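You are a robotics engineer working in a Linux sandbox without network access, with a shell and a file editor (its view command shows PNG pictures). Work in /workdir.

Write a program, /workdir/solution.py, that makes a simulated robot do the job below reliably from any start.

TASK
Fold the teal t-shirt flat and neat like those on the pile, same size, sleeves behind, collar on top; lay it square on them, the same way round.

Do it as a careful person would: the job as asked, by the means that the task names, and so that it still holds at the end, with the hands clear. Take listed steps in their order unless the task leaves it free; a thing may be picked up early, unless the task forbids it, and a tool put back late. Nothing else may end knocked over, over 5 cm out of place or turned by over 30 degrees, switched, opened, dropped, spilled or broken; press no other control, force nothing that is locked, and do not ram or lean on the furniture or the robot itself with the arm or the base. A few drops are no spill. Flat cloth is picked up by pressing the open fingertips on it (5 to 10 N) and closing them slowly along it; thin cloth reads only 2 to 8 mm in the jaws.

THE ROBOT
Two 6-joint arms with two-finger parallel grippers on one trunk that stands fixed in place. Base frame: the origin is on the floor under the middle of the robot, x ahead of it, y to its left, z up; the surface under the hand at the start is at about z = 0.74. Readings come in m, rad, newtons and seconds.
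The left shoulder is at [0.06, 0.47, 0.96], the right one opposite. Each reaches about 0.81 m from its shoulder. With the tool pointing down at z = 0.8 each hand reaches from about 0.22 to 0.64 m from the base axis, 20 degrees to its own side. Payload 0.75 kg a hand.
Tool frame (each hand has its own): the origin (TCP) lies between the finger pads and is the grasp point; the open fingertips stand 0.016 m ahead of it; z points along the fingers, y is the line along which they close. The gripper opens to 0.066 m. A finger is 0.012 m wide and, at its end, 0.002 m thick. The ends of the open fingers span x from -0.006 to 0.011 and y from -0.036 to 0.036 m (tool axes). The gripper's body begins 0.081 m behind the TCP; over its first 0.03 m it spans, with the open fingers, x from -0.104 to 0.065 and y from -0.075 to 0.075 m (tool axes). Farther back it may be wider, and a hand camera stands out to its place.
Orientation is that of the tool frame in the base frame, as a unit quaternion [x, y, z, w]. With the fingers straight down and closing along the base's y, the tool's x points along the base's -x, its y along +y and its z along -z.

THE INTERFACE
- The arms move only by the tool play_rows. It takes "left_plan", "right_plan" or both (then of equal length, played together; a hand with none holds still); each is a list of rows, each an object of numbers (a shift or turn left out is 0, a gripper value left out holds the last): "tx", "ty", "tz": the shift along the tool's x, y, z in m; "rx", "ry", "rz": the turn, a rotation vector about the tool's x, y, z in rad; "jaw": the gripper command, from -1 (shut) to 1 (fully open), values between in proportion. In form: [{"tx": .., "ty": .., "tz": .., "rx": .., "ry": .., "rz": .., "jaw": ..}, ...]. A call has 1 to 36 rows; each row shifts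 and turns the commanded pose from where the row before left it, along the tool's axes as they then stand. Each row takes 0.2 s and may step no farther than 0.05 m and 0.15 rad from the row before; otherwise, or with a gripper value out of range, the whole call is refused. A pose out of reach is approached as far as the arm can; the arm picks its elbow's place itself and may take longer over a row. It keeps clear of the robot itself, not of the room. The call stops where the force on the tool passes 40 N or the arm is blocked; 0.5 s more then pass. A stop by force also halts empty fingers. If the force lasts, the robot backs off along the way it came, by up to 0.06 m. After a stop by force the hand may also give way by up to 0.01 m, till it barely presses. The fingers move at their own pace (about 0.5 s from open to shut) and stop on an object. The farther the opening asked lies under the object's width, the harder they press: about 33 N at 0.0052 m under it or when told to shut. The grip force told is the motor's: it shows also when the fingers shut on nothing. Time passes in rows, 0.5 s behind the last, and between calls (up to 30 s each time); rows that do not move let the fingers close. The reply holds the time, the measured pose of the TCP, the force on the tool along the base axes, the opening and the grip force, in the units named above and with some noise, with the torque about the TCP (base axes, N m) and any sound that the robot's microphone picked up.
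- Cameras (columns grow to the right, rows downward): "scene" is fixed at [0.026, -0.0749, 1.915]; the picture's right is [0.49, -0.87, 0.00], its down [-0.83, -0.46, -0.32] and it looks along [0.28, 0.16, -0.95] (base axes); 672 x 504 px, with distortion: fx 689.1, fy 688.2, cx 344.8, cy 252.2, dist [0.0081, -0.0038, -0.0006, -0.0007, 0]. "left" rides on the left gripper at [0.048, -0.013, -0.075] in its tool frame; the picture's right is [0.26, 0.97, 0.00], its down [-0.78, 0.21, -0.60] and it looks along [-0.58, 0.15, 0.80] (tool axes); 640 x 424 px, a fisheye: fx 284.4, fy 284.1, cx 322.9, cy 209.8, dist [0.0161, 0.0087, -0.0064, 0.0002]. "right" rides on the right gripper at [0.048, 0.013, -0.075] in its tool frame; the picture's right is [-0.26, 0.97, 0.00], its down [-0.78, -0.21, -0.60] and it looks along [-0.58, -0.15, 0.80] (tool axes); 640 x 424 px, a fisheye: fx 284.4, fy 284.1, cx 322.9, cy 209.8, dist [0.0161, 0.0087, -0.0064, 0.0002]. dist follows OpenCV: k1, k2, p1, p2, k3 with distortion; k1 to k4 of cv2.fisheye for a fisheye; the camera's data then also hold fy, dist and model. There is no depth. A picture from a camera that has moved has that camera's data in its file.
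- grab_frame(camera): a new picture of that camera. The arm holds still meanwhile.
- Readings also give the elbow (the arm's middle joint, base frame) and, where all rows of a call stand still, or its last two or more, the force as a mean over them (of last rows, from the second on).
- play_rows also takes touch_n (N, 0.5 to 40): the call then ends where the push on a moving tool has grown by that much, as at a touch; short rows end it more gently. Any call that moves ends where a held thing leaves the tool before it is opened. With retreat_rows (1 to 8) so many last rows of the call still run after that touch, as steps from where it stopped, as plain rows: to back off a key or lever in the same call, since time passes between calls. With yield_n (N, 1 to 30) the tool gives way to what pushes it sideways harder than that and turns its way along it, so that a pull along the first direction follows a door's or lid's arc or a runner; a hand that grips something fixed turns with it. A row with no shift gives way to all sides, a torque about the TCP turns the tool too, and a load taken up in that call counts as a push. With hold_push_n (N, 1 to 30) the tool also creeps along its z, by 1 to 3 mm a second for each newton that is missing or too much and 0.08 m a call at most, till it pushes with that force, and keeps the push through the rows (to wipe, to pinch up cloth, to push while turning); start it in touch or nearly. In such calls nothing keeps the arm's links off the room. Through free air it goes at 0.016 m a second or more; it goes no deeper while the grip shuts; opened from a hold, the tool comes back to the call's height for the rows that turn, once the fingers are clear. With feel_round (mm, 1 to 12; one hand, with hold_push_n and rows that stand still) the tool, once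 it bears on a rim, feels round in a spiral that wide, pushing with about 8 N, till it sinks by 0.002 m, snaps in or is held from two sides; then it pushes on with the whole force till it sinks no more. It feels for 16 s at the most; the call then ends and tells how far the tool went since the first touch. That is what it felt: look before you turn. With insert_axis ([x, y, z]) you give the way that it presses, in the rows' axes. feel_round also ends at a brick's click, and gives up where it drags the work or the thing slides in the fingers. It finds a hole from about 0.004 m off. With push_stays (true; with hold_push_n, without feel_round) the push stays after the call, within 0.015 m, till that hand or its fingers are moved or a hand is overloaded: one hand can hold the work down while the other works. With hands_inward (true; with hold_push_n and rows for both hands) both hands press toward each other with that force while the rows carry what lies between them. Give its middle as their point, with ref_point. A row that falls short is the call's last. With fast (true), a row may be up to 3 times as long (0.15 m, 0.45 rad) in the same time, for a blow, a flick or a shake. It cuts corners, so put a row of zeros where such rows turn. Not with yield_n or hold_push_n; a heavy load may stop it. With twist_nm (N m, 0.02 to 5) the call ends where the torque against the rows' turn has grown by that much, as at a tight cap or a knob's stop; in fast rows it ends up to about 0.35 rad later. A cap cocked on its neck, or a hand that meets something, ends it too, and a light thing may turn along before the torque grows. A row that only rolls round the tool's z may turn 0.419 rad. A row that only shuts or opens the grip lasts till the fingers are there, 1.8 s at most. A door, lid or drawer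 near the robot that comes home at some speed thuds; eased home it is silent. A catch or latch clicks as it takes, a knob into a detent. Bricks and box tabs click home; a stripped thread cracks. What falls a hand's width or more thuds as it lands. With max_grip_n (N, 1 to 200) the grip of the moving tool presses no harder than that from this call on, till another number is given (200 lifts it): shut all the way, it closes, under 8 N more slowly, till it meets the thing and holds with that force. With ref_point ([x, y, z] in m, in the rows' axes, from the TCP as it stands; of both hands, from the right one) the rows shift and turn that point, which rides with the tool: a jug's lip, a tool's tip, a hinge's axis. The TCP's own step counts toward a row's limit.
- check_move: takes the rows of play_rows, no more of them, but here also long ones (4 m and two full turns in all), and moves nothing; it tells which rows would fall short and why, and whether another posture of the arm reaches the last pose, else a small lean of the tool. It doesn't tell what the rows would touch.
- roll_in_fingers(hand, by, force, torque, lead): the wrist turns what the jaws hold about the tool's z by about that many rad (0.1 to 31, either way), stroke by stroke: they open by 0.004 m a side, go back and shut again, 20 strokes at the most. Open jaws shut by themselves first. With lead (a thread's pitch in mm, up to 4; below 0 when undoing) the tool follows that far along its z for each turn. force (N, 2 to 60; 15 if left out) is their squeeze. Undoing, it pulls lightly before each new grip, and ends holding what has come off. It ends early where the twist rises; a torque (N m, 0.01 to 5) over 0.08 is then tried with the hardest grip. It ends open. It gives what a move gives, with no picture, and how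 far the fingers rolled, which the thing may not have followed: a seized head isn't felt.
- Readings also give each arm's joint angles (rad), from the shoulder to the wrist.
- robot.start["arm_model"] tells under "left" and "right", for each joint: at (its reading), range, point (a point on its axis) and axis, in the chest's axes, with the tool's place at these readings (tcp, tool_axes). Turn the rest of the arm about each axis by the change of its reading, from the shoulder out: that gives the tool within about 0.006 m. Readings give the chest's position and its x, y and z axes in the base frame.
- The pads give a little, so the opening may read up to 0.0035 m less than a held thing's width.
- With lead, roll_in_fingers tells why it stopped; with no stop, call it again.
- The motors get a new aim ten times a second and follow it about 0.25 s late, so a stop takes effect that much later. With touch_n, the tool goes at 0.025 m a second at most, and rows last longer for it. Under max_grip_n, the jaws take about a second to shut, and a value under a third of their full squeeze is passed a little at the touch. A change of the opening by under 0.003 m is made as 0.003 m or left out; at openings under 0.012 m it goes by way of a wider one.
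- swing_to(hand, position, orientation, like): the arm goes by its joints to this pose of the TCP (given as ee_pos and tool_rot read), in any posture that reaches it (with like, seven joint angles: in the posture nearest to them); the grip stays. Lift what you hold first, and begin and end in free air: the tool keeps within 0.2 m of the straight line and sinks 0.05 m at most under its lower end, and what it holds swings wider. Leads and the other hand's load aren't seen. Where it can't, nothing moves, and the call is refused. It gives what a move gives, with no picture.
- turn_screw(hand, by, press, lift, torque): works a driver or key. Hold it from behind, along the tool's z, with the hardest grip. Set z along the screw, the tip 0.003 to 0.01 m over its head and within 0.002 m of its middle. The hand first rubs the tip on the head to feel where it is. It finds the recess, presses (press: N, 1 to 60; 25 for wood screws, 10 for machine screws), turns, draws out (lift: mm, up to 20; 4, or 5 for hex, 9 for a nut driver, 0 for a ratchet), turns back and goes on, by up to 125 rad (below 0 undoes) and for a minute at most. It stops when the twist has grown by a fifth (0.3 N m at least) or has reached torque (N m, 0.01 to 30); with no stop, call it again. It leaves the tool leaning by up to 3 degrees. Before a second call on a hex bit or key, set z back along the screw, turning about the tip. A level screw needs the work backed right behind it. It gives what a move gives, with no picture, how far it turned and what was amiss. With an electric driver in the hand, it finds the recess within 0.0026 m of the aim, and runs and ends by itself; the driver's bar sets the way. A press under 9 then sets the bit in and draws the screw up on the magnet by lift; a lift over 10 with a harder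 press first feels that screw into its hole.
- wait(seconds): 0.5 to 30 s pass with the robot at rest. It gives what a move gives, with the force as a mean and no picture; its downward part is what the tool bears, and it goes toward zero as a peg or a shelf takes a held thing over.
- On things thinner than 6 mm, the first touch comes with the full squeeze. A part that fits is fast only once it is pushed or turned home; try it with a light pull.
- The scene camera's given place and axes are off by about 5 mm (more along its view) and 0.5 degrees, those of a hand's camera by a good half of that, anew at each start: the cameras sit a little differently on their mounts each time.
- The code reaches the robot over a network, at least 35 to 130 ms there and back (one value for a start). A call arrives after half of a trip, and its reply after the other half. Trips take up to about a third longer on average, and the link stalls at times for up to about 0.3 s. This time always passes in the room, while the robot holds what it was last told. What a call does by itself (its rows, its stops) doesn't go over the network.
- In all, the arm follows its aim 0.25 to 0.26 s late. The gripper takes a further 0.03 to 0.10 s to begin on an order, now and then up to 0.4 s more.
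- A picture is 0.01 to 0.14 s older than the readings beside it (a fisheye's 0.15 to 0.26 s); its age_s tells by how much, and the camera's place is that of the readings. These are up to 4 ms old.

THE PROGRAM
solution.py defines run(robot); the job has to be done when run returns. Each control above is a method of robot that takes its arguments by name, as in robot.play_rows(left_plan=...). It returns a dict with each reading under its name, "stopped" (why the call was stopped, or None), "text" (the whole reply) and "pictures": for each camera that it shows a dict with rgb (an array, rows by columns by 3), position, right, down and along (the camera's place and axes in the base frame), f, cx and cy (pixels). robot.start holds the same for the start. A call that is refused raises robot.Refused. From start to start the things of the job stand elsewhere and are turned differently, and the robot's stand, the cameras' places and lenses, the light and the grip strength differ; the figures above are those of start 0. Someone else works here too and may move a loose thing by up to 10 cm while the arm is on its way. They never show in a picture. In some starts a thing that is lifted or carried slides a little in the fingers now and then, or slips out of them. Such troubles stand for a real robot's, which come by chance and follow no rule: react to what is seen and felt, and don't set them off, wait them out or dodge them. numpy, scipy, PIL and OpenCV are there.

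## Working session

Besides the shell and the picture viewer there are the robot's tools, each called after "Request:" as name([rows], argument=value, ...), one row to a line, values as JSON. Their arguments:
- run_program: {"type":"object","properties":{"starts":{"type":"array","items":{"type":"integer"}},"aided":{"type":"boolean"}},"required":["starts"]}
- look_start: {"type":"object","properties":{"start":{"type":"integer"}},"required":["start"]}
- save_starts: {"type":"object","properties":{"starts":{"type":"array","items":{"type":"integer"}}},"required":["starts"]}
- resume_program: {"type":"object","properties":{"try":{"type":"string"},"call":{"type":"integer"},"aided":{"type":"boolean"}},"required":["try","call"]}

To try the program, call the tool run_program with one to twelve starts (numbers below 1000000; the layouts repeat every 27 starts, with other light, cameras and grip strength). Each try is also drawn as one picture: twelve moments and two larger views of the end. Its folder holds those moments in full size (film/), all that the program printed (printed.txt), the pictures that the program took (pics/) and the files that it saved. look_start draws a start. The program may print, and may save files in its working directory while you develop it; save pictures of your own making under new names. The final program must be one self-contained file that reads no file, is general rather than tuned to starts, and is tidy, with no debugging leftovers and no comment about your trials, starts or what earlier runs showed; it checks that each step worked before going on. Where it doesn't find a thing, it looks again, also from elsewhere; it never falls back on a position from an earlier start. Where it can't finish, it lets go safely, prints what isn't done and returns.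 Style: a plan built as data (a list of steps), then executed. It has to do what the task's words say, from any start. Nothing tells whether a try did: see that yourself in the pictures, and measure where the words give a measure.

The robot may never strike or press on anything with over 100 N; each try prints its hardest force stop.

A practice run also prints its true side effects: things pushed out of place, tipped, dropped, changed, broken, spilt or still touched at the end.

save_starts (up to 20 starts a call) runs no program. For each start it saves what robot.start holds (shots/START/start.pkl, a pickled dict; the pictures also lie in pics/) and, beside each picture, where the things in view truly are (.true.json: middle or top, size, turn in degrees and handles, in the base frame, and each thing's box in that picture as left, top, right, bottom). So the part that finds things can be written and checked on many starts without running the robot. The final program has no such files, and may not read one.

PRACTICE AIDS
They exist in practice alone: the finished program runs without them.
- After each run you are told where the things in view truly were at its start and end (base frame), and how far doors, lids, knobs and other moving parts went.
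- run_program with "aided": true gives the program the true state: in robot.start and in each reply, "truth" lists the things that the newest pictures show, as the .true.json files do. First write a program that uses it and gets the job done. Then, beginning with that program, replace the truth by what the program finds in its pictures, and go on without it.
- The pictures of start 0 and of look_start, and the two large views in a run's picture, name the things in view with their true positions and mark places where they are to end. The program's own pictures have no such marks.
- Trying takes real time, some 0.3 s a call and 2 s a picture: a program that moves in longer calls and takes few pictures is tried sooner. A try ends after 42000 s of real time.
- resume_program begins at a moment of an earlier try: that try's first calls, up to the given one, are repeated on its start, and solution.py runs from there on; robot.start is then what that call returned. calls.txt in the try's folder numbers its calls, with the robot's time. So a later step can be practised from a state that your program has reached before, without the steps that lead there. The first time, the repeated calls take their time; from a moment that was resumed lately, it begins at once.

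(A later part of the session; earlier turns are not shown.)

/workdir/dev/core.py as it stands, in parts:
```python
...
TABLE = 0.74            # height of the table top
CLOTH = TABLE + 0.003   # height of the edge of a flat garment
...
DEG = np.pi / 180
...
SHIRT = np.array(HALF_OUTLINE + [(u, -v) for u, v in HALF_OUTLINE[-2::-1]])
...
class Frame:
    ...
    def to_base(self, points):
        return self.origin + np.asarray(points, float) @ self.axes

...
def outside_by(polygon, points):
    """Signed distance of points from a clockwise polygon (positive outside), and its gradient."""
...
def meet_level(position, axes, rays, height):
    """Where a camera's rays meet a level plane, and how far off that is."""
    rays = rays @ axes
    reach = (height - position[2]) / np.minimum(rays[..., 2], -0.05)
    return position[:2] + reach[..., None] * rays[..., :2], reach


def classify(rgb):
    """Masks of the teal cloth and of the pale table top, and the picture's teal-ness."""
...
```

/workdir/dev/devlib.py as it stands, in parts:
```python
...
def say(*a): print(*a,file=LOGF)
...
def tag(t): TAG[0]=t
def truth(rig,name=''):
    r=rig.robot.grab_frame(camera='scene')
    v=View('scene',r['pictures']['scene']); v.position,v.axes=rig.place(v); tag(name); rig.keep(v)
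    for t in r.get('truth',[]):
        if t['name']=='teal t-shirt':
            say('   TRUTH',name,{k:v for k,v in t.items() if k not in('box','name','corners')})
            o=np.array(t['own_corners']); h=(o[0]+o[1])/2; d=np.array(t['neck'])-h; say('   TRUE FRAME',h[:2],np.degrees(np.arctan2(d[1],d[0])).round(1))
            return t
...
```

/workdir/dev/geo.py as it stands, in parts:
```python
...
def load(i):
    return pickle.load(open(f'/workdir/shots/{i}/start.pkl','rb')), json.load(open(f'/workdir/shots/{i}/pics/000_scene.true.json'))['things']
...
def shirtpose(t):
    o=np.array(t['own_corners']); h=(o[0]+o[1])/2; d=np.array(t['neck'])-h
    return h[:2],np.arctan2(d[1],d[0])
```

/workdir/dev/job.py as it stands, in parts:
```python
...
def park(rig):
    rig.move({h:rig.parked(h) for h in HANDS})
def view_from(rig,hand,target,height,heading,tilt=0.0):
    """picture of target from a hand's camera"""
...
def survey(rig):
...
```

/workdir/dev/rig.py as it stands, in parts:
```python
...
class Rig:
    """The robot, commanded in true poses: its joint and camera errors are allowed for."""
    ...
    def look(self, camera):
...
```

```bash
cd /workdir/dev; cat job.py devlib.py e8.py e9.py build.py vm.py geo.py
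```

```text
OTHER={'left':'right','right':'left'}
HALF_WIDTH=0.081
def park(rig):
    rig.move({h:rig.parked(h) for h in HANDS})
def view_from(rig,hand,target,height,heading,tilt=0.0):
    """picture of target from a hand's camera"""
    back=(height+0.09)*np.tan(18*DEG+tilt)-0.048-0.09*np.sin(tilt)
    xy=np.asarray(target)-unit(heading)*back; xy[0]=max(xy[0],0.29 if height<0.13 else 0.25)
    sh=rig.chain[hand].shoulder[:2]
    for _ in range(40):
        p=rig.leaned(hand,pose(xy,height,heading,unit(heading)*tilt))
        if rig.spare_reach(hand,p)>0.024 and np.linalg.norm(p[LEAN])<max(tilt+5*DEG,20*DEG): break
        xy=xy+(sh-xy)*0.025
    rig.move({hand:p,OTHER[hand]:rig.parked(OTHER[hand])})
    return rig.look(hand)
def find_shirt(pts,guesses,folded=(),gate=0.04):
    fits=[fit_shape(lambda n:shirt_shape(n,folded),np.r_[g,[HALF_WIDTH]*2*len(folded)],[0.1,0.1,0.3]+[0.01]*2*len(folded),pts,gate) for g in guesses]
    n,met=max(fits,key=lambda f:f[1].sum())
    say('found',show(Frame(*n[:3])),(n[3:]*1000).round(0),met.sum(),len(pts))
    return n
def survey(rig):
    tag('survey'); park(rig)
    views=[rig.look('scene')]
    shirt=Frame(*find_shirt(edge_points(views),[(x,y,a) for x in (0.22,0.32) for y in(-0.12,0.0,0.12) for a in (-0.2,0.2)]))
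    for stage in ((((0.12,0.06),0.24,0,0),((0.24,0.08),0.22,-80,0)),
                  (((0.26,0.16),0.10,0,0),((0.33,0.05),0.10,-35,30),((0.27,0.15),0.12,-130,0),((0.06,0.10),0.12,-90,0),((0.02,-0.09),0.09,-60,25),((0.2,0.15),0.14,40,0))):
        for h in HANDS:
            g=SIDE[h]
            for (u,v),hh,hd,t in stage:
                views.append(view_from(rig,h,shirt.to_base((u,g*v)),hh,g*hd*DEG,t*DEG))
        park(rig)
        shirt,miss=calibrate(rig,views,shirt)
    say('calibrated',show(shirt),miss)
    for n,e in rig.errors.items(): say(n,np.degrees(e[:-3]).round(1),(e[-3:]*1000).round(1))
    return shirt
def look_round(rig,frame,u=0.2):
    tag('look')
    views=[view_from(rig,h,frame.to_base((u,SIDE[h]*0.07)),0.22,frame.heading-SIDE[h]*80*DEG) for h in HANDS]
    park(rig)
    return views+[rig.look('scene')]
def press(rig,goals,force):
    tag('down')
    rig.move({h:[p,changed(p,push=force)] for h,p in goals.items()},0.03)
    rig.move({h:changed(rig.at[h],height=min(rig.at[h][Z],rig.measured(h)[Z])) for h in goals},0.03)
def between(a,b,f): return Frame(*(a.numbers()*(1-f)+b.numbers()*f))
def slide(rig,shirt,goal,spots,force=8,opening=0.066):
    tag('over')
    def at(h,f,height):
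        fr=between(shirt,goal,f)
        return pose(fr.to_base(spots[h]),height,fr.heading-SIDE[h]*35*DEG,opening=opening)
    tilt={h:max(np.linalg.norm(rig.leaned(h,at(h,f,0),level=True)[LEAN]) for f in (0,0.5,1)) for h in spots}
    def P(h,f,height):
        p=at(h,f,height); return changed(p,lean=unit(p[HEADING])*tilt[h])
    rig.move({h:[P(h,0,0.08),P(h,0,0.014)] for h in spots})
    press(rig,{h:P(h,0,0.002) for h in spots},force)
    tag('slide')
    rig.move({h:[changed(P(h,f,rig.at[h][Z]),push=force) for f in (0.25,0.5,0.75,1)] for h in spots},0.07)
    tag('up')
    rig.move({h:[P(h,1,0.02),P(h,1,0.1)] for h in spots},0.1)
def pinch(rig,spots,w0=0.03,force=6,thick=0.002,tilt=0.0,pics=False,roll=0.0):
    """spots: hand -> (inner fingertip xy, outward direction angle, heading)"""
    goal={}
    for h,(inner,out,hd) in spots.items():
        goal[h]=rig.leaned(h,pose(inner+unit(out)*w0/2*np.cos(roll),thick,hd,unit(hd)*tilt-unit(out)*roll,opening=w0),level=True,spare=0.015)
    tag('over')
    rig.move({h:[drawn_back(p,0.08),drawn_back(p,0.02)] for h,p in goal.items()})
    press(rig,goal,force)
    if pics:
        for h in goal: rig.look(h)
    tag('close')
    paths={}
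    for h,(inner,out,hd) in spots.items():
        a=rig.at[h]; b=changed(a,xy=inner+unit(out)*0.002,opening=0,height=a[Z]-np.sin(roll)*w0/2)
        paths[h]=[a+(b-a)*k/5 for k in range(1,6)]+[b,b]
    rig.play(paths)
    if pics:
        for h in goal: rig.look(h)
    return all(rig.width(h)>0.0006 for h in goal)
def flap(rig,shirt,side,goal,k=0.6,end_h=0.012,wipe=0.03,lift=0.015,pics=False,hem_lean=35,allow=0.005):
    g=SIDE[side]; S,H=side,OTHER[side]
    uv={S:np.array([0.2605,g*0.196]),H:np.array([0.0155,g*0.119])}
    out={S:g*88*DEG,H:g*135*DEG}
    if not pinch(rig,{h:(shirt.to_base(uv[h]),shirt.heading+out[h],shirt.heading+out[h]-g*90*DEG) for h in uv},pics=pics): raise Trouble('missed')
    tag('drag'); paths={}
    for h in uv:
        a=changed(rig.at[h],push=0); paths[h]=[]
        for f in (0,0.33,0.67,1):
            fr=between(shirt,goal,f)
            paths[h].append(rig.leaned(h,changed(a,xy=fr.to_base(uv[h]),height=lift if h==S else 0.012,heading=fr.heading+out[h]-g*90*DEG),spare=0.015))
    rig.move(paths,0.08)
    N=12; paths={}
    for h in uv:
        a=rig.at[h]; L=abs(uv[h][1])-HALF_WIDTH; paths[h]=[]
        for i in range(1,N+1):
            f=i/N; ph=np.pi*f; xy=goal.to_base((uv[h][0],g*(HALF_WIDTH+L*np.cos(ph)+allow*f)))
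            p=changed(a,xy=xy,height=k*L*np.sin(ph)+end_h)
            if h==H: p=changed(p,heading=a[HEADING]-g*70*DEG*f,lean=a[LEAN]*(1-f)+f*unit(goal.heading+g*70*DEG)*hem_lean*DEG)
            else: p=changed(p,lean=a[LEAN]*(1-f))
            paths[h].append(rig.leaned(h,p,spare=0.015))
    tag('arc'); rig.move(paths,0.12)
    if pics:
        for h in uv: rig.look(h)
    tag('open'); on=-g*goal.axes[1]; paths={}
    for h in uv:
        a=rig.at[h]; w=wipe if h==S else wipe*0.4
        b=rig.leaned(h,changed(a,xy=a[XY]+on*0.010,opening=0.022),spare=0.01)
        c=rig.leaned(h,changed(b,xy=b[XY]+on*w,height=b[Z]+0.004),spare=0.01)
        paths[h]=[b,b,c]
    rig.move(paths,0.05)
    tag('up')
    rig.move({h:[drawn_back(rig.at[h],0.03)+np.r_[0,0,0.01,np.zeros(5)],drawn_back(rig.at[h],0.1)+np.r_[0,0,0.02,np.zeros(5)]] for h in uv})
    park(rig)
def half_fold(rig,n,pics=False,inset=0.02,top=0.16):
    shirt=Frame(*n[:3]); w={'right':n[3:5],'left':n[5:7]}
    uv={h:np.array([inset,SIDE[h]*(w[h][0]-0.026)]) for h in HANDS}
    if not pinch(rig,{h:(shirt.to_base(uv[h]),shirt.heading+np.pi,shirt.heading-SIDE[h]*90*DEG) for h in HANDS},0.034,7,0.003,33*DEG,pics): raise Trouble('missed')
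    tag('lift'); goal=Frame(0.29,0.0,0.0); paths={}
    for h in HANDS:
        a=changed(rig.at[h],push=0); b=changed(a,xy=goal.to_base((0,uv[h][1])),height=top,heading=-SIDE[h]*90*DEG)
        paths[h]=[changed(a,height=0.015),b]
    rig.move(paths,0.1)
    views=[rig.look(c) for c in ('left','right','scene')]
    guess=n.copy(); guess[:3]=(0.19,0.01,0); pts=edge_points(views); pts=pts[(pts[:,0]>0.45)&(np.abs(pts[:,1])<0.14)]
    m,met=fit_shape(lambda x:shirt_shape(np.r_[x,n[3:]],('right','left')),guess[:3],[0.05,0.03,0.1],pts)
    now=Frame(*m); say('lifted',show(now),met.sum(),len(pts))
    tag('lay'); paths={}; N=8
    for h in HANDS:
        a=rig.at[h]; mid=(w['left'][1]-w['right'][1]-w['left'][0]+w['right'][0])/2
        end=now.to_base((0.338-inset,uv[h][1]+mid))
        paths[h]=[rig.leaned(h,changed(a,xy=a[XY]+(end-a[XY])*np.sin(f*np.pi/2),height=0.025+(top-0.025)*np.cos(f*np.pi/2)**1.3,heading=now.heading-SIDE[h]*90*DEG),spare=0.015) for f in np.arange(1,N+1)/N*0.999]
    rig.move(paths,0.12)
    if pics:
        for h in uv: rig.look(h)
    tag('open'); on=now.axes[0]; paths={}
    for h in uv:
        a=rig.at[h]
        b=rig.leaned(h,changed(a,xy=a[XY]+on*0.010,opening=0.026),spare=0.01)
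        c=rig.leaned(h,changed(b,xy=b[XY]+on*0.025,height=b[Z]+0.004),spare=0.01)
        paths[h]=[b,b,c]
    rig.move(paths,0.05)
    tag('up')
    rig.move({h:[drawn_back(rig.at[h],0.03)+np.r_[0,0,0.01,np.zeros(5)],drawn_back(rig.at[h],0.1)+np.r_[0,0,0.02,np.zeros(5)]] for h in uv})
    park(rig)
    return now

import time, pickle, os, sys
np.set_printoptions(precision=3, suppress=True, linewidth=220)
T0=time.time(); TAG=['']; NP=[0]; LOGF=open('log.txt','w',buffering=1)
def say(*a): print(*a,file=LOGF)
def _note(s,hands,short):
    L=s.reading
    for h in hands:
        m=s.measured(h); d=m-s.at[h]
        say(f"{TAG[0]:8s} t={L['clock']:.0f}/{time.time()-T0:.0f} {h[0]} xy={m[:2]} h={m[2]*1000:.1f} a={np.degrees(m[3:6]).round(0)} d={(d[:3]*1000).round(1)} F={L[h+'_contact_force']} w={m[6]*1000:.1f} g={L[h+'_grip_force']:.0f}")
    extra=[l for l in L['text'].split('\n') if not l.startswith(('left_','right_','clock','chest','pictures','truth','left joints','right joints','stops so'))]
    if extra: say('     |',' | '.join(extra)[:400])
def _keep(s,view):
    NP[0]+=1; view.tag=TAG[0]; view.at={h:s.at[h].copy() for h in HANDS}
    pickle.dump(view.__dict__,open(f'v{NP[0]:03d}_{TAG[0]}_{view.name}.pkl','wb'))
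Rig.note=_note; Rig.keep=_keep
def tag(t): TAG[0]=t
def truth(rig,name=''):
    r=rig.robot.grab_frame(camera='scene')
    v=View('scene',r['pictures']['scene']); v.position,v.axes=rig.place(v); tag(name); rig.keep(v)
    for t in r.get('truth',[]):
        if t['name']=='teal t-shirt':
            say('   TRUTH',name,{k:v for k,v in t.items() if k not in('box','name','corners')})
            o=np.array(t['own_corners']); h=(o[0]+o[1])/2; d=np.array(t['neck'])-h; say('   TRUE FRAME',h[:2],np.degrees(np.arctan2(d[1],d[0])).round(1))
            return t
def which(robot):
    p=np.array(robot.start['pictures']['scene']['position'])
    return min(STARTS,key=lambda i:np.linalg.norm(p-STARTS[i]))
def snap(rig,name,**more):
    """state for resuming"""
    pickle.dump(dict(errors=rig.errors,mount=rig.mount,command=rig.command,at=rig.at,chain={h:c.__dict__ for h,c in rig.chain.items()},clock=rig.reading['clock'],**more),open(f'snap_{name}.pkl','wb'))
    say('SNAP',name,rig.reading['clock'])
def show(f): return f'({f.origin[0]:.3f},{f.origin[1]:.3f},{np.degrees(f.heading):.1f})'
def restore(robot):
    import base64
    S=pickle.loads(base64.b64decode(SNAP)); rig=Rig.__new__(Rig); rig.robot=robot
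    rig.errors,rig.mount,rig.command,rig.at=S['errors'],S['mount'],S['command'],S['at']; rig.chain={}
    for h,d in S['chain'].items(): rig.chain[h]=Chain.__new__(Chain); rig.chain[h].__dict__=d
    rig.reading=robot.wait(seconds=0.5)
    return rig,S

def run(robot):
    st=which(robot); rig=Rig(robot); shirt=survey(rig); truth(rig,'start')
    kw={21:dict(),48:dict(k=0.8),102:dict(k=0.6,wipe=0.0),156:dict(k=0.45,end_h=0.016)}[st]
    goal=Frame(0.305,-0.035,0.0)
    slide(rig,shirt,goal,{h:(0.2,SIDE[h]*0.095) for h in HANDS})
    n=find_shirt(edge_points(look_round(rig,goal)),[goal.numbers()]); snap(rig,'slid',n=n)
    flap(rig,Frame(*n),'right',goal,pics=True,**kw); truth(rig,'flap1')
    n=find_shirt(edge_points(look_round(rig,goal)),[goal.numbers()],('right',)); snap(rig,'flap1',n=n)
    goal=Frame(0.305,0.035,0.0)
    flap(rig,Frame(*n[:3]),'left',goal,**kw); truth(rig,'flap2')
    n=find_shirt(edge_points(look_round(rig,goal)),[goal.numbers()],('right','left')); snap(rig,'flap2',n=n)
    now=half_fold(rig,n,True); truth(rig,'half')
    look_round(rig,now,0.27); snap(rig,'half',n=now.numbers())

def box_shape(n):
    a,b=n[3]/2,n[4]/2
    return Frame(*n[:3]).to_base([(-a,b),(a,b),(a,-b),(-a,-b)])
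def run(robot):
    rig,S=restore(robot); now=Frame(*S['n'])
    pts=edge_points([rig.look('scene')],TABLE+0.008)
    n,met=fit_shape(box_shape,np.r_[now.to_base((0.265,0)),now.heading,0.17,0.16],[0.05,0.05,0.2,0.01,0.01],pts); say('packet',n,met.sum())
    P=Frame(*n[:3]); h='right'; inset=0.025; w0=0.042
    pile=Frame(0.459,-0.415,-27*DEG)
    rig.move({'left':pose((0.42,0.25),0.10,-90*DEG,unit(-90*DEG)*45*DEG)})
    ok=pinch(rig,{h:(P.to_base((-n[3]/2+inset,0)),P.heading+np.pi,P.heading-90*DEG)},w0,8,0.004,0.0,False,roll=6*DEG)
    rig.look('left')
    tag('lift'); a=changed(rig.at[h],push=0)
    b=rig.leaned(h,changed(a,xy=P.to_base((0.0,-0.02)),height=0.12,lean=(0,0))); c=rig.leaned(h,changed(b,xy=P.to_base((0.0,-0.06)),height=0.23,lean=(0,0)))
    rig.move({h:[changed(a,height=0.02),b]},0.1); rig.look('left')
    rig.move({h:c},0.1); rig.look('left'); rig.look('right')
    tag('turn'); d=rig.leaned(h,changed(c,xy=(0.44,-0.15),heading=pile.heading+90*DEG,lean=(0,0)))
    rig.move({h:d},0.1); rig.look('left'); rig.look('right')
    L=0.17-inset; far=0.085; top=0.04
    e=rig.leaned(h,changed(d,xy=pile.to_base((far,0)),lean=(0,0)))
    tag('over'); rig.move({h:e,'left':pose((0.36,-0.1),0.12,-80*DEG,unit(-70*DEG)*50*DEG)},0.1)
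    path=[]
    for f in np.linspace(0,1,9):
        ph=f*np.pi/2
        path.append(rig.leaned(h,changed(e,xy=pile.to_base((far-(2*far-inset+0.004)*np.sin(ph),0)),height=top+0.012+(L-0.005)*np.cos(ph)**1.2 if f<1 else top+0.012,lean=pile.axes[0]*45*DEG*f)))
    tag('lay'); rig.move({h:path[:4]},0.08); rig.look('right'); rig.look('left')
    rig.move({h:path[4:]},0.08); rig.look('right'); rig.look('left')
    tag('open'); a=rig.at[h]; b=changed(a,opening=0.024)
    rig.move({h:[b,b,changed(drawn_back(b,0.04),height=b[Z]+0.02),drawn_back(b,0.1)]},0.05)
    rig.move({h:changed(rig.at[h],height=0.2,lean=(0,0))})
    tag('end'); rig.look('left'); view_from(rig,h,pile.origin,0.2,pile.heading); view_from(rig,h,pile.origin,0.1,pile.heading-90*DEG,20*DEG)
    rig.move({h:pose((0.3,-0.1),0.2,0)}); truth(rig,'end')
import sys,glob,pickle,os,base64
st={}
for d in glob.glob('/workdir/shots/*'):
    st[int(os.path.basename(d))]=[round(float(x),4) for x in pickle.load(open(d+'/start.pkl','rb'))['pictures']['scene']['position']]
fs=[f for f in sys.argv[1:] if f.endswith('.py')]; sn=[f for f in sys.argv[1:] if f.endswith('.pkl')]
open('/workdir/solution.py','w').write(''.join(open('/workdir/dev/'+f).read() for f in fs)+f'\nSTARTS={st}\n'+(f'SNAP={base64.b64encode(open(sn[0],"rb").read())}\n' if sn else ''))
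"""vm.py COLS [crop=x0,x1,y0,y1] files: montage of saved views; scene views are drawn top-down"""
import sys,pickle,cv2,numpy as np,os
sys.path.insert(0,'/workdir/dev')
from core import View
cols=int(sys.argv[1]); fs=sys.argv[2:]; crop=(0.17,0.72,-0.3,0.3); z=0.745; W=1500//cols
while '=' in fs[0]:
    k,v=fs.pop(0).split('=')
    if k=='crop': crop=tuple(map(float,v.split(',')))
    if k=='z': z=float(v)
    if k=='w': W=int(v)
ims=[]
for f in fs:
    orth=f.endswith(':o'); f=f[:-2] if orth else f
    raw=f.endswith(':r'); f=f[:-2] if raw else f
    if f.endswith('.png'): im=cv2.imread(f); im=cv2.resize(im,(W,int(im.shape[0]*W/im.shape[1])),interpolation=cv2.INTER_AREA)
    else:
        v=View.__new__(View); v.__dict__=pickle.load(open(f,'rb'))
        if (v.name=='scene' or orth) and not raw:
            res=(crop[3]-crop[2])/W; X,Y=np.meshgrid(np.arange(crop[1],crop[0],-res),crop[3]-np.arange(W)*res,indexing='ij')
            m=v.pixels(np.stack([X,Y,X*0+z],-1)).astype(np.float32); im=cv2.remap(v.rgb[:,:,::-1].copy(),m[...,0],m[...,1],cv2.INTER_CUBIC)
            for k in np.arange(-1,1,0.1):
                r=int((crop[1]-k)/res); c=int((crop[3]-k)/res)
                cv2.line(im,(0,r),(8,r),(0,0,255)); cv2.putText(im,'%.1f'%k,(9,r+4),0,0.35,(0,0,255)); cv2.line(im,(c,im.shape[0]-8),(c,im.shape[0]),(0,0,255)); cv2.putText(im,'%.1f'%k,(c-10,im.shape[0]-10),0,0.35,(0,0,255))
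        else: im=cv2.resize(v.rgb[:,:,::-1],(W,int(v.rgb.shape[0]*W/v.rgb.shape[1])),interpolation=cv2.INTER_AREA)
    im=np.ascontiguousarray(im); cv2.putText(im,os.path.dirname(f).split('/')[-1][4:]+' '+os.path.basename(f)[:-4],(5,14),0,0.45,(0,0,255),1); ims.append(im)
while len(ims)%cols: ims.append(ims[0]*0)
rows=[]
for i in range(0,len(ims),cols):
    h=max(x.shape[0] for x in ims[i:i+cols]); rows.append(np.hstack([np.pad(x,((0,h-x.shape[0]),(0,0),(0,0))) for x in ims[i:i+cols]]))
cv2.imwrite('/workdir/pics/m.png',np.vstack(rows))
import numpy as np, cv2, pickle, json
def project(cam, P):
    P=np.asarray(P,float); d=P-np.asarray(cam['position'])
    x=d@np.asarray(cam['right']); y=d@np.asarray(cam['down']); z=d@np.asarray(cam['along'])
    k=cam['dist']
    if cam['model']=='fisheye':
        r=np.hypot(x,y)+1e-12; th=np.arctan2(r,z); t2=th*th
        s=th*(1+t2*(k[0]+t2*(k[1]+t2*(k[2]+t2*k[3]))))/r
        a,b=x*s,y*s
    else:
        z=np.maximum(z,1e-3); x=x/z;y=y/z;r2=x*x+y*y
        g=1+r2*(k[0]+r2*(k[1]+r2*k[4]))
        a=x*g+2*k[2]*x*y+k[3]*(r2+2*x*x); b=y*g+k[2]*(r2+2*y*y)+2*k[3]*x*y
    return np.stack([cam['f']*a+cam['cx'],cam['fy']*b+cam['cy']],-1)
def ortho(cam, c, yaw, z, half=(0.25,0.25), res=0.0005):
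    # up = +u, left = +v
    us=np.arange(half[0],-half[0],-res); vs=np.arange(half[1],-half[1],-res)
    U,V=np.meshgrid(us,vs,indexing='ij')
    P=np.stack([c[0]+U*np.cos(yaw)-V*np.sin(yaw), c[1]+U*np.sin(yaw)+V*np.cos(yaw), np.full_like(U,z)],-1)
    m=project(cam,P).astype(np.float32)
    return cv2.remap(cam['rgb'],m[...,0],m[...,1],cv2.INTER_CUBIC)
def grid(im,half,res,step=0.05):
    im=im.copy()
    for k in range(-20,21):
        r=int(round((half[0]-k*step)/res)); c=int(round((half[1]-k*step)/res))
        o=im.copy()
        cv2.line(o,(0,r),(im.shape[1],r),(255,0,0),1); cv2.line(o,(c,0),(c,im.shape[0]),(255,0,0),1)
        im=cv2.addWeighted(im,0.6,o,0.4,0)
        cv2.putText(im,'%.2f'%(k*step),(0,r-2),0,0.4,(0,0,0),1); cv2.putText(im,'%.2f'%(k*step),(c+2,12),0,0.4,(0,0,0),1)
    return im
def load(i):
    return pickle.load(open(f'/workdir/shots/{i}/start.pkl','rb')), json.load(open(f'/workdir/shots/{i}/pics/000_scene.true.json'))['things']
from scipy.spatial.transform import Rotation as Rot
from scipy.optimize import least_squares
np.set_printoptions(precision=4, suppress=True, linewidth=200)
def rays(cam,px):
    px=np.asarray(px,float); a=(px[...,0]-cam['cx'])/cam['f']; b=(px[...,1]-cam['cy'])/cam['fy']; k=cam['dist']
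    if cam['model']=='fisheye':
        rd=np.hypot(a,b)+1e-12; th=rd.copy()
        for _ in range(6):
            t2=th*th; th=rd/(1+t2*(k[0]+t2*(k[1]+t2*(k[2]+t2*k[3]))))
        d=np.stack([a/rd*np.sin(th),b/rd*np.sin(th),np.cos(th)],-1)
    else:
        x,y=a.copy(),b.copy()
        for _ in range(6):
            r2=x*x+y*y; g=1+r2*(k[0]+r2*(k[1]+r2*k[4]))
            x,y=(a-2*k[2]*x*y-k[3]*(r2+2*x*x))/g,(b-k[2]*(r2+2*y*y)-2*k[3]*x*y)/g
        d=np.stack([x,y,np.ones_like(x)],-1); d/=np.linalg.norm(d,axis=-1,keepdims=True)
    return d@np.array([cam['right'],cam['down'],cam['along']])
HALF=[(0,0.135),(0.207,0.1355),(0.192,0.174),(0.263,0.217),(0.323,0.113),(0.348,0.057),(0.357,0.046),(0.347,0.027),(0.3435,0.0)]
OUT=np.array(HALF+[(u,-v) for u,v in HALF[-2::-1]])
def sdist(poly,P):
    A=poly;B=np.roll(poly,-1,0);D=B-A
    t=np.clip(((P[:,None]-A)*D).sum(-1)/(D*D).sum(-1),0,1)
    E=P[:,None]-(A+t[...,None]*D); d=np.linalg.norm(E,axis=-1); i=d.argmin(1); n=np.arange(len(P))
    e=E[n,i]; s=np.sign(D[i,0]*e[:,1]-D[i,1]*e[:,0])
    return d[n,i]*s
def teal(rgb):
    f=cv2.GaussianBlur(rgb.astype(np.float32),(0,0),0.8); r,g,b=f[...,0],f[...,1],f[...,2]
    return (np.minimum(g,b)-r)/(np.maximum(g,b)+20)
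def edges(cam):
    t=teal(cam['rgb']); m=(t>0.12).astype(np.uint8); m=cv2.morphologyEx(m,cv2.MORPH_OPEN,np.ones((3,3)))
    f=cam['rgb'].astype(np.float32).mean(-1)
    lev=np.median(f[m>0])
    dark=((f<0.9*lev)&(cv2.dilate(m,np.ones((3,3)))==0)).astype(np.uint8)
    bright=((f>1.15*lev)&(m==0)).astype(np.uint8)
    ok=(cv2.dilate(bright,np.ones((7,7)))>0)&(cv2.dilate(cv2.erode(dark,np.ones((3,3))),np.ones((9,9)))==0)
    ok[:3]=ok[-3:]=False; ok[:,:3]=ok[:,-3:]=False
    cs,_=cv2.findContours(m,cv2.RETR_EXTERNAL,cv2.CHAIN_APPROX_NONE)
    P=np.vstack([c[:,0] for c in cs if len(c)>40]); return P[ok[P[:,1],P[:,0]]].astype(float)
def shirtpose(t):
    o=np.array(t['own_corners']); h=(o[0]+o[1])/2; d=np.array(t['neck'])-h
    return h[:2],np.arctan2(d[1],d[0])
```

```bash
cd /workdir/runs; ls; ls 014_start48; cat 014_start48/log.txt | cut -c1-260; cd 014_start48; python3 ../../dev/vm.py 4 $(ls v*.pkl | sed 's/$/:r/')
```

```text
003_start1
004_start1
006_start21
007_start1
007_start17
007_start21
007_start5
008_start102
008_start156
008_start21
008_start48
009_start1
009_start16
009_start21
009_start48
010_start1
010_start10
010_start24
010_start26
011_start26
011_start7
012_start102
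012_start156
012_start21
012_start48
013_start48
014_start48
calls.txt
film
film.png
log.txt
pics
printed.txt
solution.py
v001__scene.pkl
v002_close_left.pkl
v003_lift_left.pkl
v004_lift_left.pkl
v005_lift_right.pkl
v006_turn_left.pkl
v007_turn_right.pkl
v008_lay_right.pkl
v009_lay_left.pkl
v010_lay_right.pkl
v011_lay_left.pkl
v012_end_left.pkl
v013_end_right.pkl
v014_end_right.pkl
v015_end_scene.pkl
packet [0.461 0.019 0.056 0.154 0.153] 88
         t=237/4 l xy=[0.422 0.245] h=101.6 a=[-90.   0. -45.] d=[ 2.1 -4.7  1.6] F=[-4.0, 0.8, 1.7] w=63.7 g=0
over     t=242/11 r xy=[0.387 0.014] h=22.0 a=[-87.   6.  -0.] d=[ 0.8 -0.1 -1.9] F=[-4.9, -8.9, 1.6] w=42.9 g=0
down     t=245/73 r xy=[0.391 0.018] h=3.9 a=[-87.   6.   0.] d=[ 2.5  3.7 -0.1] F=[-3.7, -5.3, 8.7] w=43.2 g=0
down     t=246/93 r xy=[0.391 0.018] h=3.9 a=[-87.   6.   0.] d=[2.5 3.7 0. ] F=[-3.6, -5.3, 9.4] w=43.2 g=0
close    t=248/163 r xy=[0.404 0.021] h=5.4 a=[-86.   6.   0.] d=[-3.1  5.3  3.7] F=[-5.2, -3.6, 14.4] w=5.4 g=33
lift     t=251/278 r xy=[ 0.464 -0.001] h=117.5 a=[-87.   9.  10.] d=[ 1.   0.3 -2.5] F=[0.0, 0.1, -3.4] w=5.1 g=33
lift     t=255/363 r xy=[ 0.461 -0.036] h=229.1 a=[-87.   9.  10.] d=[-3.7  5.2 -0.9] F=[0.3, -0.9, -4.1] w=5.1 g=33
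turn     t=263/626 r xy=[ 0.441 -0.149] h=231.0 a=[63. -0. -0.] d=[0.9 1.  1. ] F=[7.9, 5.8, 0.7] w=4.8 g=33
over     t=270/977 r xy=[ 0.533 -0.454] h=227.5 a=[62. -0.  1.] d=[-2.  -0.5 -2.5] F=[-7.8, 0.4, -3.1] w=4.8 g=33
over     t=270/977 l xy=[ 0.361 -0.103] h=122.0 a=[-80.  17. -47.] d=[ 1.4 -2.5  2. ] F=[-2.1, 3.4, 2.0] w=63.7 g=0
lay      t=272/1055 r xy=[ 0.461 -0.415] h=162.9 a=[63. 15. -7.] d=[ 0.2  0.8 -1.3] F=[5.3, 0.5, -0.7] w=4.8 g=32
lay      t=278/1143 r xy=[ 0.405 -0.383] h=54.4 a=[ 62.  40. -20.] d=[3.1 3.  2.4] F=[0.1, 0.7, 2.9] w=4.8 g=33
open     t=284/1250 r xy=[ 0.341 -0.353] h=122.9 a=[ 63.  40. -20.] d=[2.1 0.6 0.2] F=[1.4, 0.5, -3.7] w=23.7 g=0
open     t=286/1252 r xy=[ 0.339 -0.353] h=199.8 a=[63.  0.  0.] d=[ 0.4  1.3 -0.2] F=[-4.2, -1.5, -1.0] w=23.7 g=0
end      t=292/1257 r xy=[ 0.418 -0.392] h=200.6 a=[-27.  -0.   1.] d=[0.  2.  0.6] F=[-5.6, 0.3, -1.1] w=63.7 g=0
end      t=292/1257 l xy=[0.32  0.438] h=199.7 a=[-30.  -0.  -1.] d=[ 0.5 -1.7 -0.3] F=[1.2, -0.4, -3.3] w=63.7 g=0
end      t=297/1262 r xy=[ 0.491 -0.351] h=100.3 a=[-117.   -9.  -17.] d=[0.4 1.6 0.3] F=[-6.6, -3.0, 0.6] w=63.7 g=0
end      t=297/1262 l xy=[0.321 0.439] h=200.5 a=[-30.  -0.  -1.] d=[ 1.2 -1.2  0.5] F=[0.6, -0.5, -2.6] w=63.7 g=0
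end      t=303/1267 r xy=[ 0.302 -0.102] h=201.9 a=[0. 0. 0.] d=[ 1.6 -1.5  1.9] F=[0.0, -0.7, -3.4] w=63.7 g=0
   TRUTH end {'centre': [0.429, -0.409, 0.799], 'top_z': 0.842, 'own_corners': [[0.517, -0.376, 0.782], [0.463, -0.456, 0.785], [0.458, -0.372, 0.799], [0.424, -0.462, 0.804]], 'lies_open': 0.25, 'neck': [0.509, -0.467, 0.797]}
   TRUE FRAME [ 0.49  -0.416] -69.6
```

View /workdir/pics/m.png

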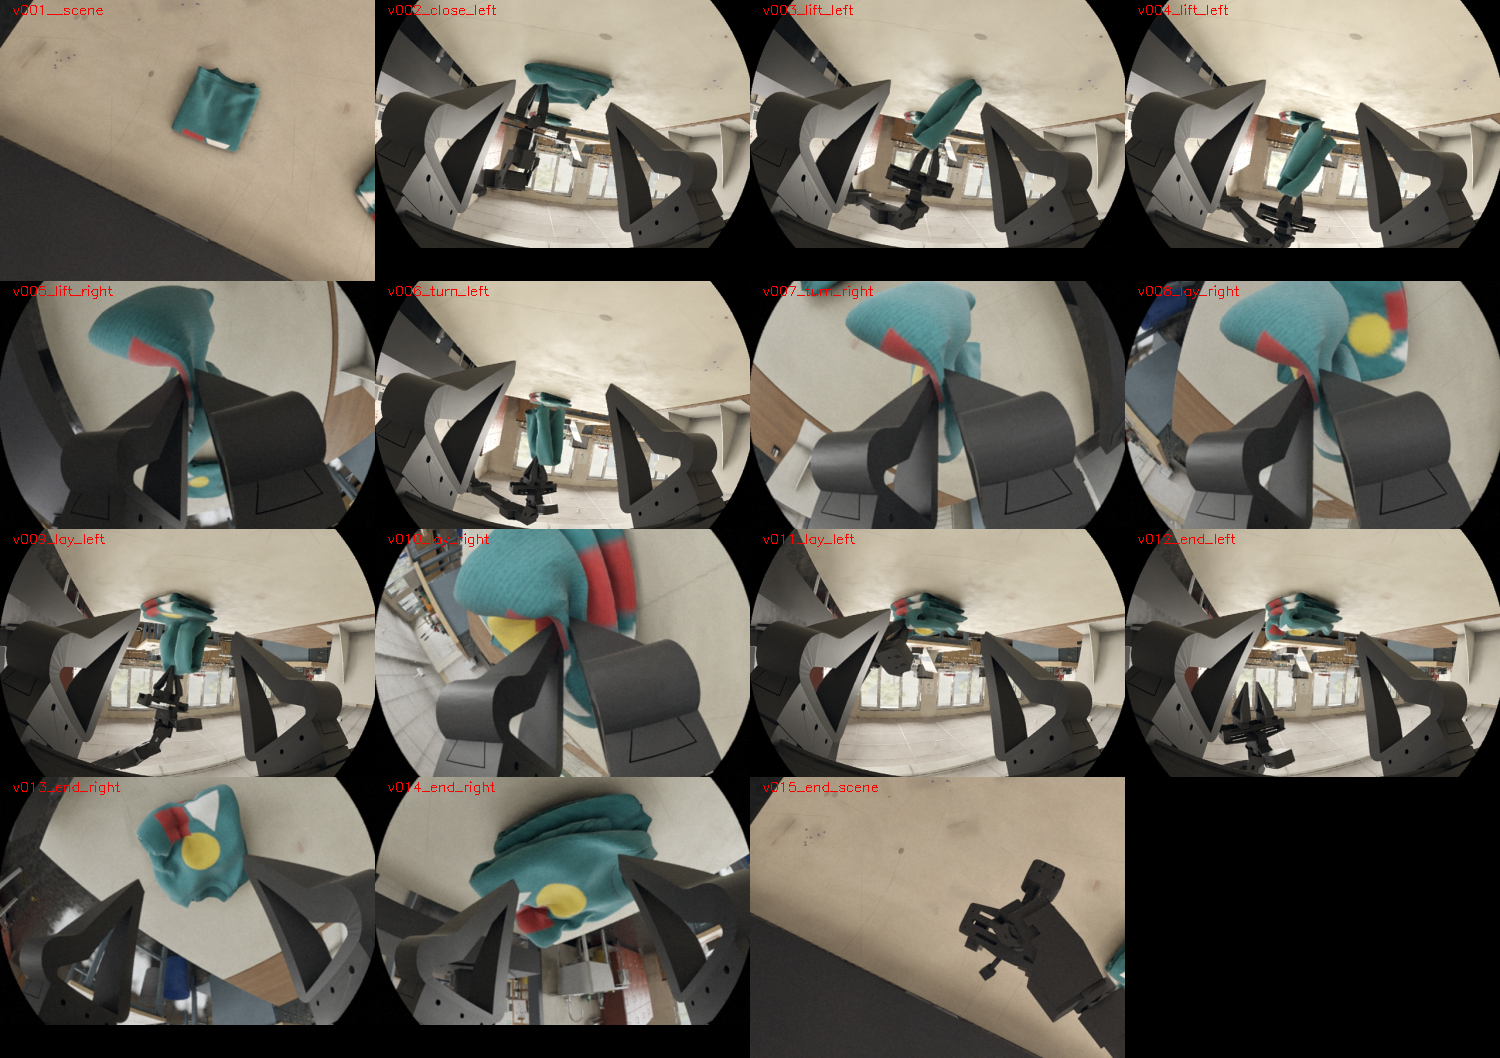

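View /workdir/start0/pics/000_scene.png

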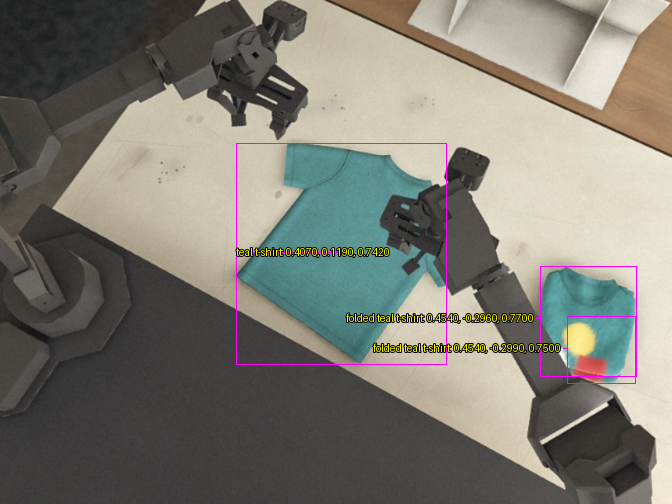

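```bash
cd /workdir/dev; cat > lay.py <<'E'
from geo import *
for i in range(27):
    s,T=load(i); t=[x for x in T if x['name']=='teal t-shirt'][0]; P=[x for x in T if x['name'].startswith('folded')]
    if not P:
        import glob
        for c in ('left','right'):
            P+=[x for x in json.load(open(f'/workdir/shots/{i}/pics/000_{c}.true.json'))['things'] if x['name'].startswith('folded')]
    h,a=shirtpose(t)
    if i==0: print(P, [x['name'] for x in T])
    if P:
        p=max(P,key=lambda x:x['centre'][2]); c=np.array(p['centre'][:2]); yaw=[v for k,v in p.items() if 'yaw' in k or 'turn' in k][0]; hd=np.radians((yaw+90+90)%180-90); u=np.array([np.cos(hd),np.sin(hd)])
        sh=np.array([0.06,-0.47])
        print(i,h.round(3),round(np.degrees(a)),'pile',c,round(np.degrees(hd)),'near',(c-0.089*u).round(3),'far',(c+0.089*u).round(3),'reach near/far',round(np.linalg.norm(c-0.07*u-sh),3),round(np.linalg.norm(c+0.089*u-sh),3), len(P))
    else: print(i,h.round(3),round(np.degrees(a)),'no pile')
E
python3 lay.py; python3 -c "
from geo import *
s,T=load(0); m=s['arm_model']['right']; print({k:np.round(v,3).tolist() for k,v in m.items() if k in ('range','axis','point')})"
```

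```text
[{'name': 'folded teal t-shirt', 'centre': [0.454, -0.296, 0.77], 'size': [0.163, 0.178, 0.02], 'yaw': -77.0, 'tilt': 0, 'foot_top_z': [0.76, 0.78], 'box': [540, 266, 636, 376]}, {'name': 'folded teal t-shirt', 'centre': [0.454, -0.299, 0.75], 'size': [0.163, 0.178, 0.02], 'yaw': -79.0, 'tilt': 0, 'foot_top_z': [0.738, 0.762], 'box': [567, 316, 635, 383]}] ['teal t-shirt', 'folded teal t-shirt', 'folded teal t-shirt']
0 [0.225 0.14 ] -7 pile [ 0.454 -0.296] 13 near [ 0.367 -0.316] far [ 0.541 -0.276] reach near/far 0.362 0.518 2
1 [0.192 0.031] 1 pile [ 0.444 -0.388] -32 near [ 0.369 -0.341] far [ 0.519 -0.435] reach near/far 0.346 0.461 2
2 [0.29  0.044] 14 pile [ 0.537 -0.288] -21 near [ 0.454 -0.256] far [ 0.62 -0.32] reach near/far 0.461 0.58 2
3 [0.248 0.134] -3 pile [ 0.387 -0.222] -2 near [ 0.298 -0.219] far [ 0.476 -0.225] reach near/far 0.359 0.483 2
4 [0.256 0.116] -10 pile [ 0.383 -0.227] -8 near [ 0.295 -0.215] far [ 0.471 -0.239] reach near/far 0.358 0.471 2
5 [0.278 0.096] -15 pile [ 0.369 -0.343] 22 near [ 0.286 -0.376] far [ 0.452 -0.31 ] reach near/far 0.264 0.423 2
6 [0.284 0.056] 2 pile [ 0.392 -0.375] 31 near [ 0.316 -0.421] far [ 0.468 -0.329] reach near/far 0.278 0.432 2
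7 [ 0.256 -0.108] -8 pile [ 0.403 -0.478] 33 near [ 0.328 -0.526] far [ 0.478 -0.43 ] reach near/far 0.288 0.42 2
8 [0.206 0.066] -2 pile [ 0.386 -0.332] -16 near [ 0.3   -0.307] far [ 0.472 -0.357] reach near/far 0.303 0.427 2
9 [0.307 0.134] 3 no pile
10 [ 0.264 -0.002] -19 pile [ 0.412 -0.413] -11 near [ 0.325 -0.396] far [ 0.499 -0.43 ] reach near/far 0.292 0.441 2
11 [ 0.308 -0.056] -2 pile [ 0.376 -0.403] 2 near [ 0.287 -0.406] far [ 0.465 -0.4  ] reach near/far 0.254 0.411 2
12 [0.246 0.029] 7 pile [ 0.509 -0.287] -31 near [ 0.433 -0.241] far [ 0.585 -0.333] reach near/far 0.446 0.543 2
13 [ 0.264 -0.082] 7 pile [ 0.508 -0.481] 5 near [ 0.419 -0.489] far [ 0.597 -0.473] reach near/far 0.379 0.537 2
14 [0.316 0.052] 7 pile [ 0.507 -0.236] 23 near [ 0.425 -0.271] far [ 0.589 -0.201] reach near/far 0.435 0.593 2
15 [0.348 0.154] -17 pile [ 0.449 -0.253] -8 near [ 0.361 -0.241] far [ 0.537 -0.265] reach near/far 0.392 0.519 2
16 [0.262 0.016] -4 pile [ 0.426 -0.334] 26 near [ 0.346 -0.373] far [ 0.506 -0.295] reach near/far 0.321 0.479 2
17 [ 0.222 -0.015] 9 pile [ 0.451 -0.363] -11 near [ 0.364 -0.346] far [ 0.538 -0.38 ] reach near/far 0.344 0.487 2
18 [0.218 0.001] 7 pile [ 0.328 -0.321] 7 near [ 0.24  -0.332] far [ 0.416 -0.31 ] reach near/far 0.243 0.391 2
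19 [0.244 0.078] -1 pile [ 0.351 -0.272] 4 near [ 0.262 -0.278] far [ 0.44  -0.266] reach near/far 0.294 0.431 2
20 [ 0.268 -0.012] 17 pile [ 0.366 -0.314] 2 near [ 0.277 -0.317] far [ 0.455 -0.311] reach near/far 0.282 0.426 2
21 [0.27  0.006] 3 pile [ 0.457 -0.418] -27 near [ 0.378 -0.378] far [ 0.536 -0.458] reach near/far 0.345 0.476 2
22 [ 0.234 -0.046] 2 pile [ 0.404 -0.407] 40 near [ 0.336 -0.464] far [ 0.472 -0.35 ] reach near/far 0.291 0.429 2
23 [ 0.232 -0.078] -1 pile [ 0.351 -0.44 ] 17 near [ 0.266 -0.466] far [ 0.436 -0.414] reach near/far 0.224 0.38 2
24 [0.352 0.182] -18 pile [ 0.421 -0.265] 9 near [ 0.333 -0.279] far [ 0.509 -0.251] reach near/far 0.35 0.499 2
25 [0.208 0.082] -3 pile [ 0.432 -0.287] 20 near [ 0.348 -0.317] far [ 0.516 -0.257] reach near/far 0.345 0.503 2
26 [ 0.194 -0.135] 6 pile [ 0.34  -0.521] -10 near [ 0.252 -0.506] far [ 0.428 -0.536] reach near/far 0.215 0.374 2
{'range': [[-3.054, 3.054], [-1.815, 1.222], [0.0, 0.0], [0.035, 3.107], [-3.054, 3.054], [-1.833, 2.199], [-3.054, 3.054]], 'point': [[0.06, -0.47, -0.048], [0.06, -0.47, 0.0], [0.06, -0.47, 0.0], [0.189, -0.275, 0.198], [0.298, -0.11, 0.222], [0.353, -0.027, 0.235], [0.352, -0.029, 0.13]], 'axis': [[0.0, 0.0, 1.0], [-0.834, 0.552, 0.0], [0.0, 0.0, 0.0], [-0.834, 0.552, 0.0], [0.547, 0.828, 0.124], [-0.834, 0.552, 0.001], [-0.011, -0.014, -1.0]]}
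```

```bash
cd /workdir/runs; cd 013_start48; python3 ../../dev/vm.py 4 $(ls v*.pkl | sed 's/$/:r/' | head -12); grep -v '^ *|' log.txt | cut -c1-200 | head -12
```

```text
packet [0.461 0.019 0.055 0.153 0.153] 88
         t=237/583 l xy=[0.422 0.245] h=101.5 a=[-90.   0. -45.] d=[ 2.  -4.7  1.5] F=[-4.0, 0.9, 1.7] w=63.7 g=0
over     t=242/588 r xy=[0.385 0.011] h=21.0 a=[93.  6. -0.] d=[-1.9 -3.2 -2.9] F=[-5.5, -8.2, 1.6] w=41.9 g=0
down     t=244/606 r xy=[0.389 0.017] h=3.6 a=[93.  6.  0.] d=[ 0.4  2.2 -0.4] F=[-2.3, -2.6, 9.0] w=41.9 g=0
down     t=245/615 r xy=[0.389 0.017] h=3.6 a=[93.  6.  0.] d=[0.4 2.2 0. ] F=[-2.2, -2.4, 10.2] w=41.9 g=0
close    t=248/655 r xy=[0.405 0.021] h=4.9 a=[94.  6.  0.] d=[-3.1  5.5  3.5] F=[-7.0, -8.9, 14.5] w=5.1 g=23
lift     t=253/712 r xy=[ 0.463 -0.005] h=120.3 a=[93.  9. 10.] d=[ 1.  -3.5  0.3] F=[4.0, 3.4, -3.0] w=4.8 g=22
lift     t=256/738 r xy=[ 0.466 -0.039] h=230.9 a=[93.  9. 10.] d=[1.3 2.  0.9] F=[0.7, -0.5, -2.4] w=4.8 g=23
turn     t=266/842 r xy=[ 0.439 -0.148] h=231.0 a=[-117.   -0.    0.] d=[-1.1  2.5  1. ] F=[8.6, 6.3, 0.4] w=4.5 g=21
over     t=273/902 r xy=[ 0.534 -0.453] h=227.5 a=[-117.   -0.    1.] d=[-1.1  0.5 -2.5] F=[-8.3, -0.5, -3.3] w=4.5 g=21
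lay      t=276/928 r xy=[ 0.459 -0.414] h=149.7 a=[-117.   15.   -7.] d=[-2.1  2.1 -1.2] F=[5.6, 1.3, -1.2] w=4.5 g=21
lay      t=279/966 r xy=[ 0.426 -0.396] h=114.4 a=[-117.   24.  -12.] d=[ 24.2 -10.   62.4] F=[2.8, 0.5, 0.5] w=4.2 g=21
```

View /workdir/pics/m.png

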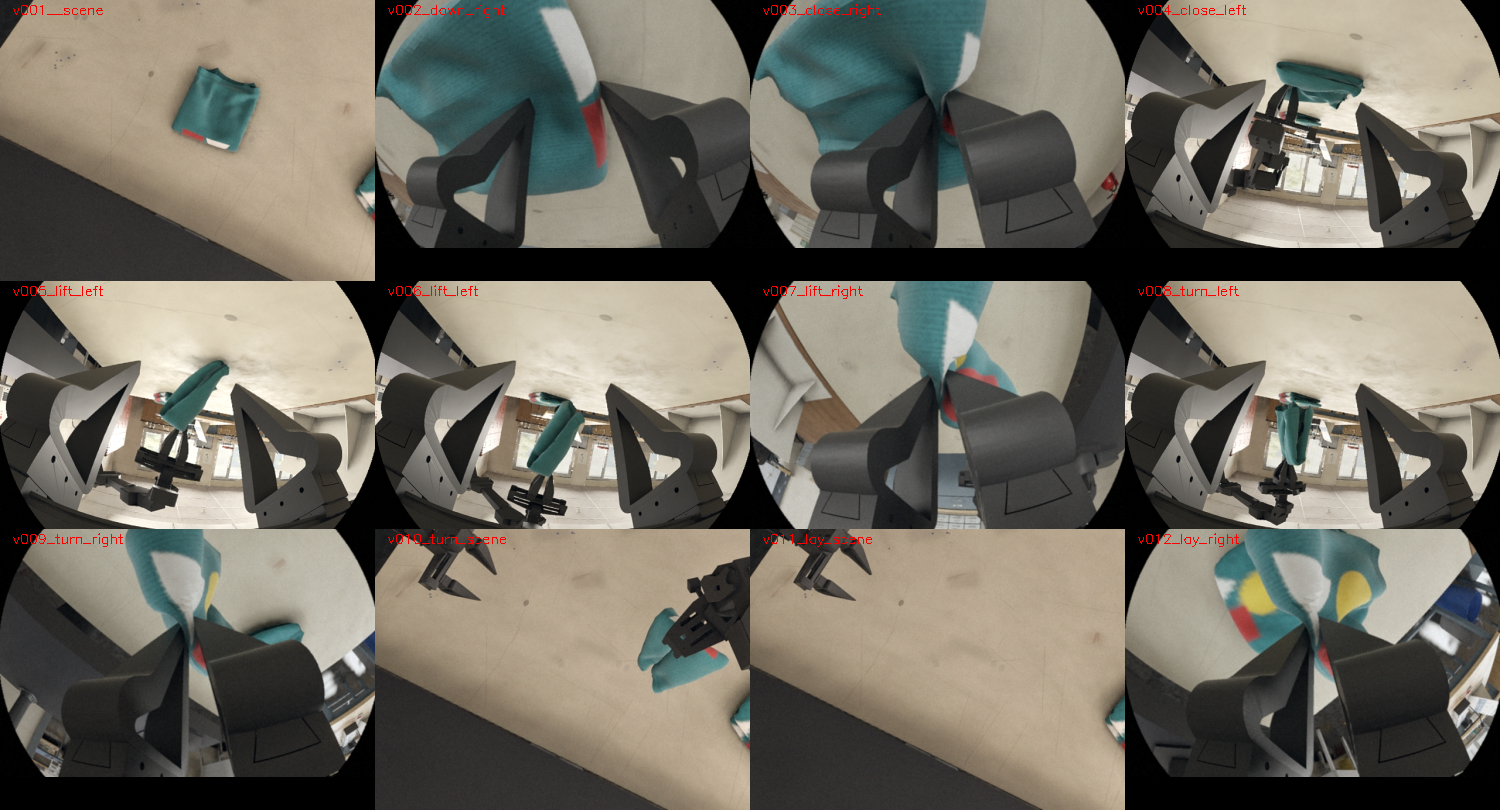

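```bash
cd /workdir/dev; cat > e10.py <<'E'

def rough_pile(views, shirt):
    edges=[np.arange(0.15,0.85,0.01),np.arange(-0.75,0.75,0.01)]
    votes=np.zeros((len(edges[0])-1,len(edges[1])-1),np.float32)
    for v in views:
        px=np.argwhere(classify(v.rgb)[0][::2,::2])[:,::-1]*2.0
        if not len(px): continue
        rays=v.rays(px); low=meet_level(v.position,v.axes,rays,CLOTH)[0]; pts=meet_level(v.position,v.axes,rays,TABLE+0.03)[0]
        keep=outside_by(shirt.to_base(SHIRT),low)[0]>0.015
        votes+=np.histogram2d(*pts[keep].T,edges)[0]>0
    s=cv2.GaussianBlur(np.sqrt(votes),(0,0),5); i,j=np.unravel_index(s.argmax(),s.shape)
    say('rough',edges[0][i]+0.005,edges[1][j]+0.005,s.max())
    return np.array([edges[0][i]+0.005,edges[1][j]+0.005])
def run(robot):
    rig=Rig(robot); shirt=survey(rig); truth(rig,'start')
    tag('far'); views=[rig.look(c) for c in ('left','right','scene')]
    c=rough_pile(views,shirt)
    tag('pile')
    for hd,h in ((0,0.22),(70,0.22),(-70,0.22)):
        view_from(rig,'right',c,h,hd*DEG)
    r=robot.grab_frame(camera='right'); say('PILE',[t for t in r['truth'] if t['name'].startswith('folded')])
    park(rig)
E
python3 build.py core.py rig.py devlib.py job.py e10.py
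```

```text
(no output)
```

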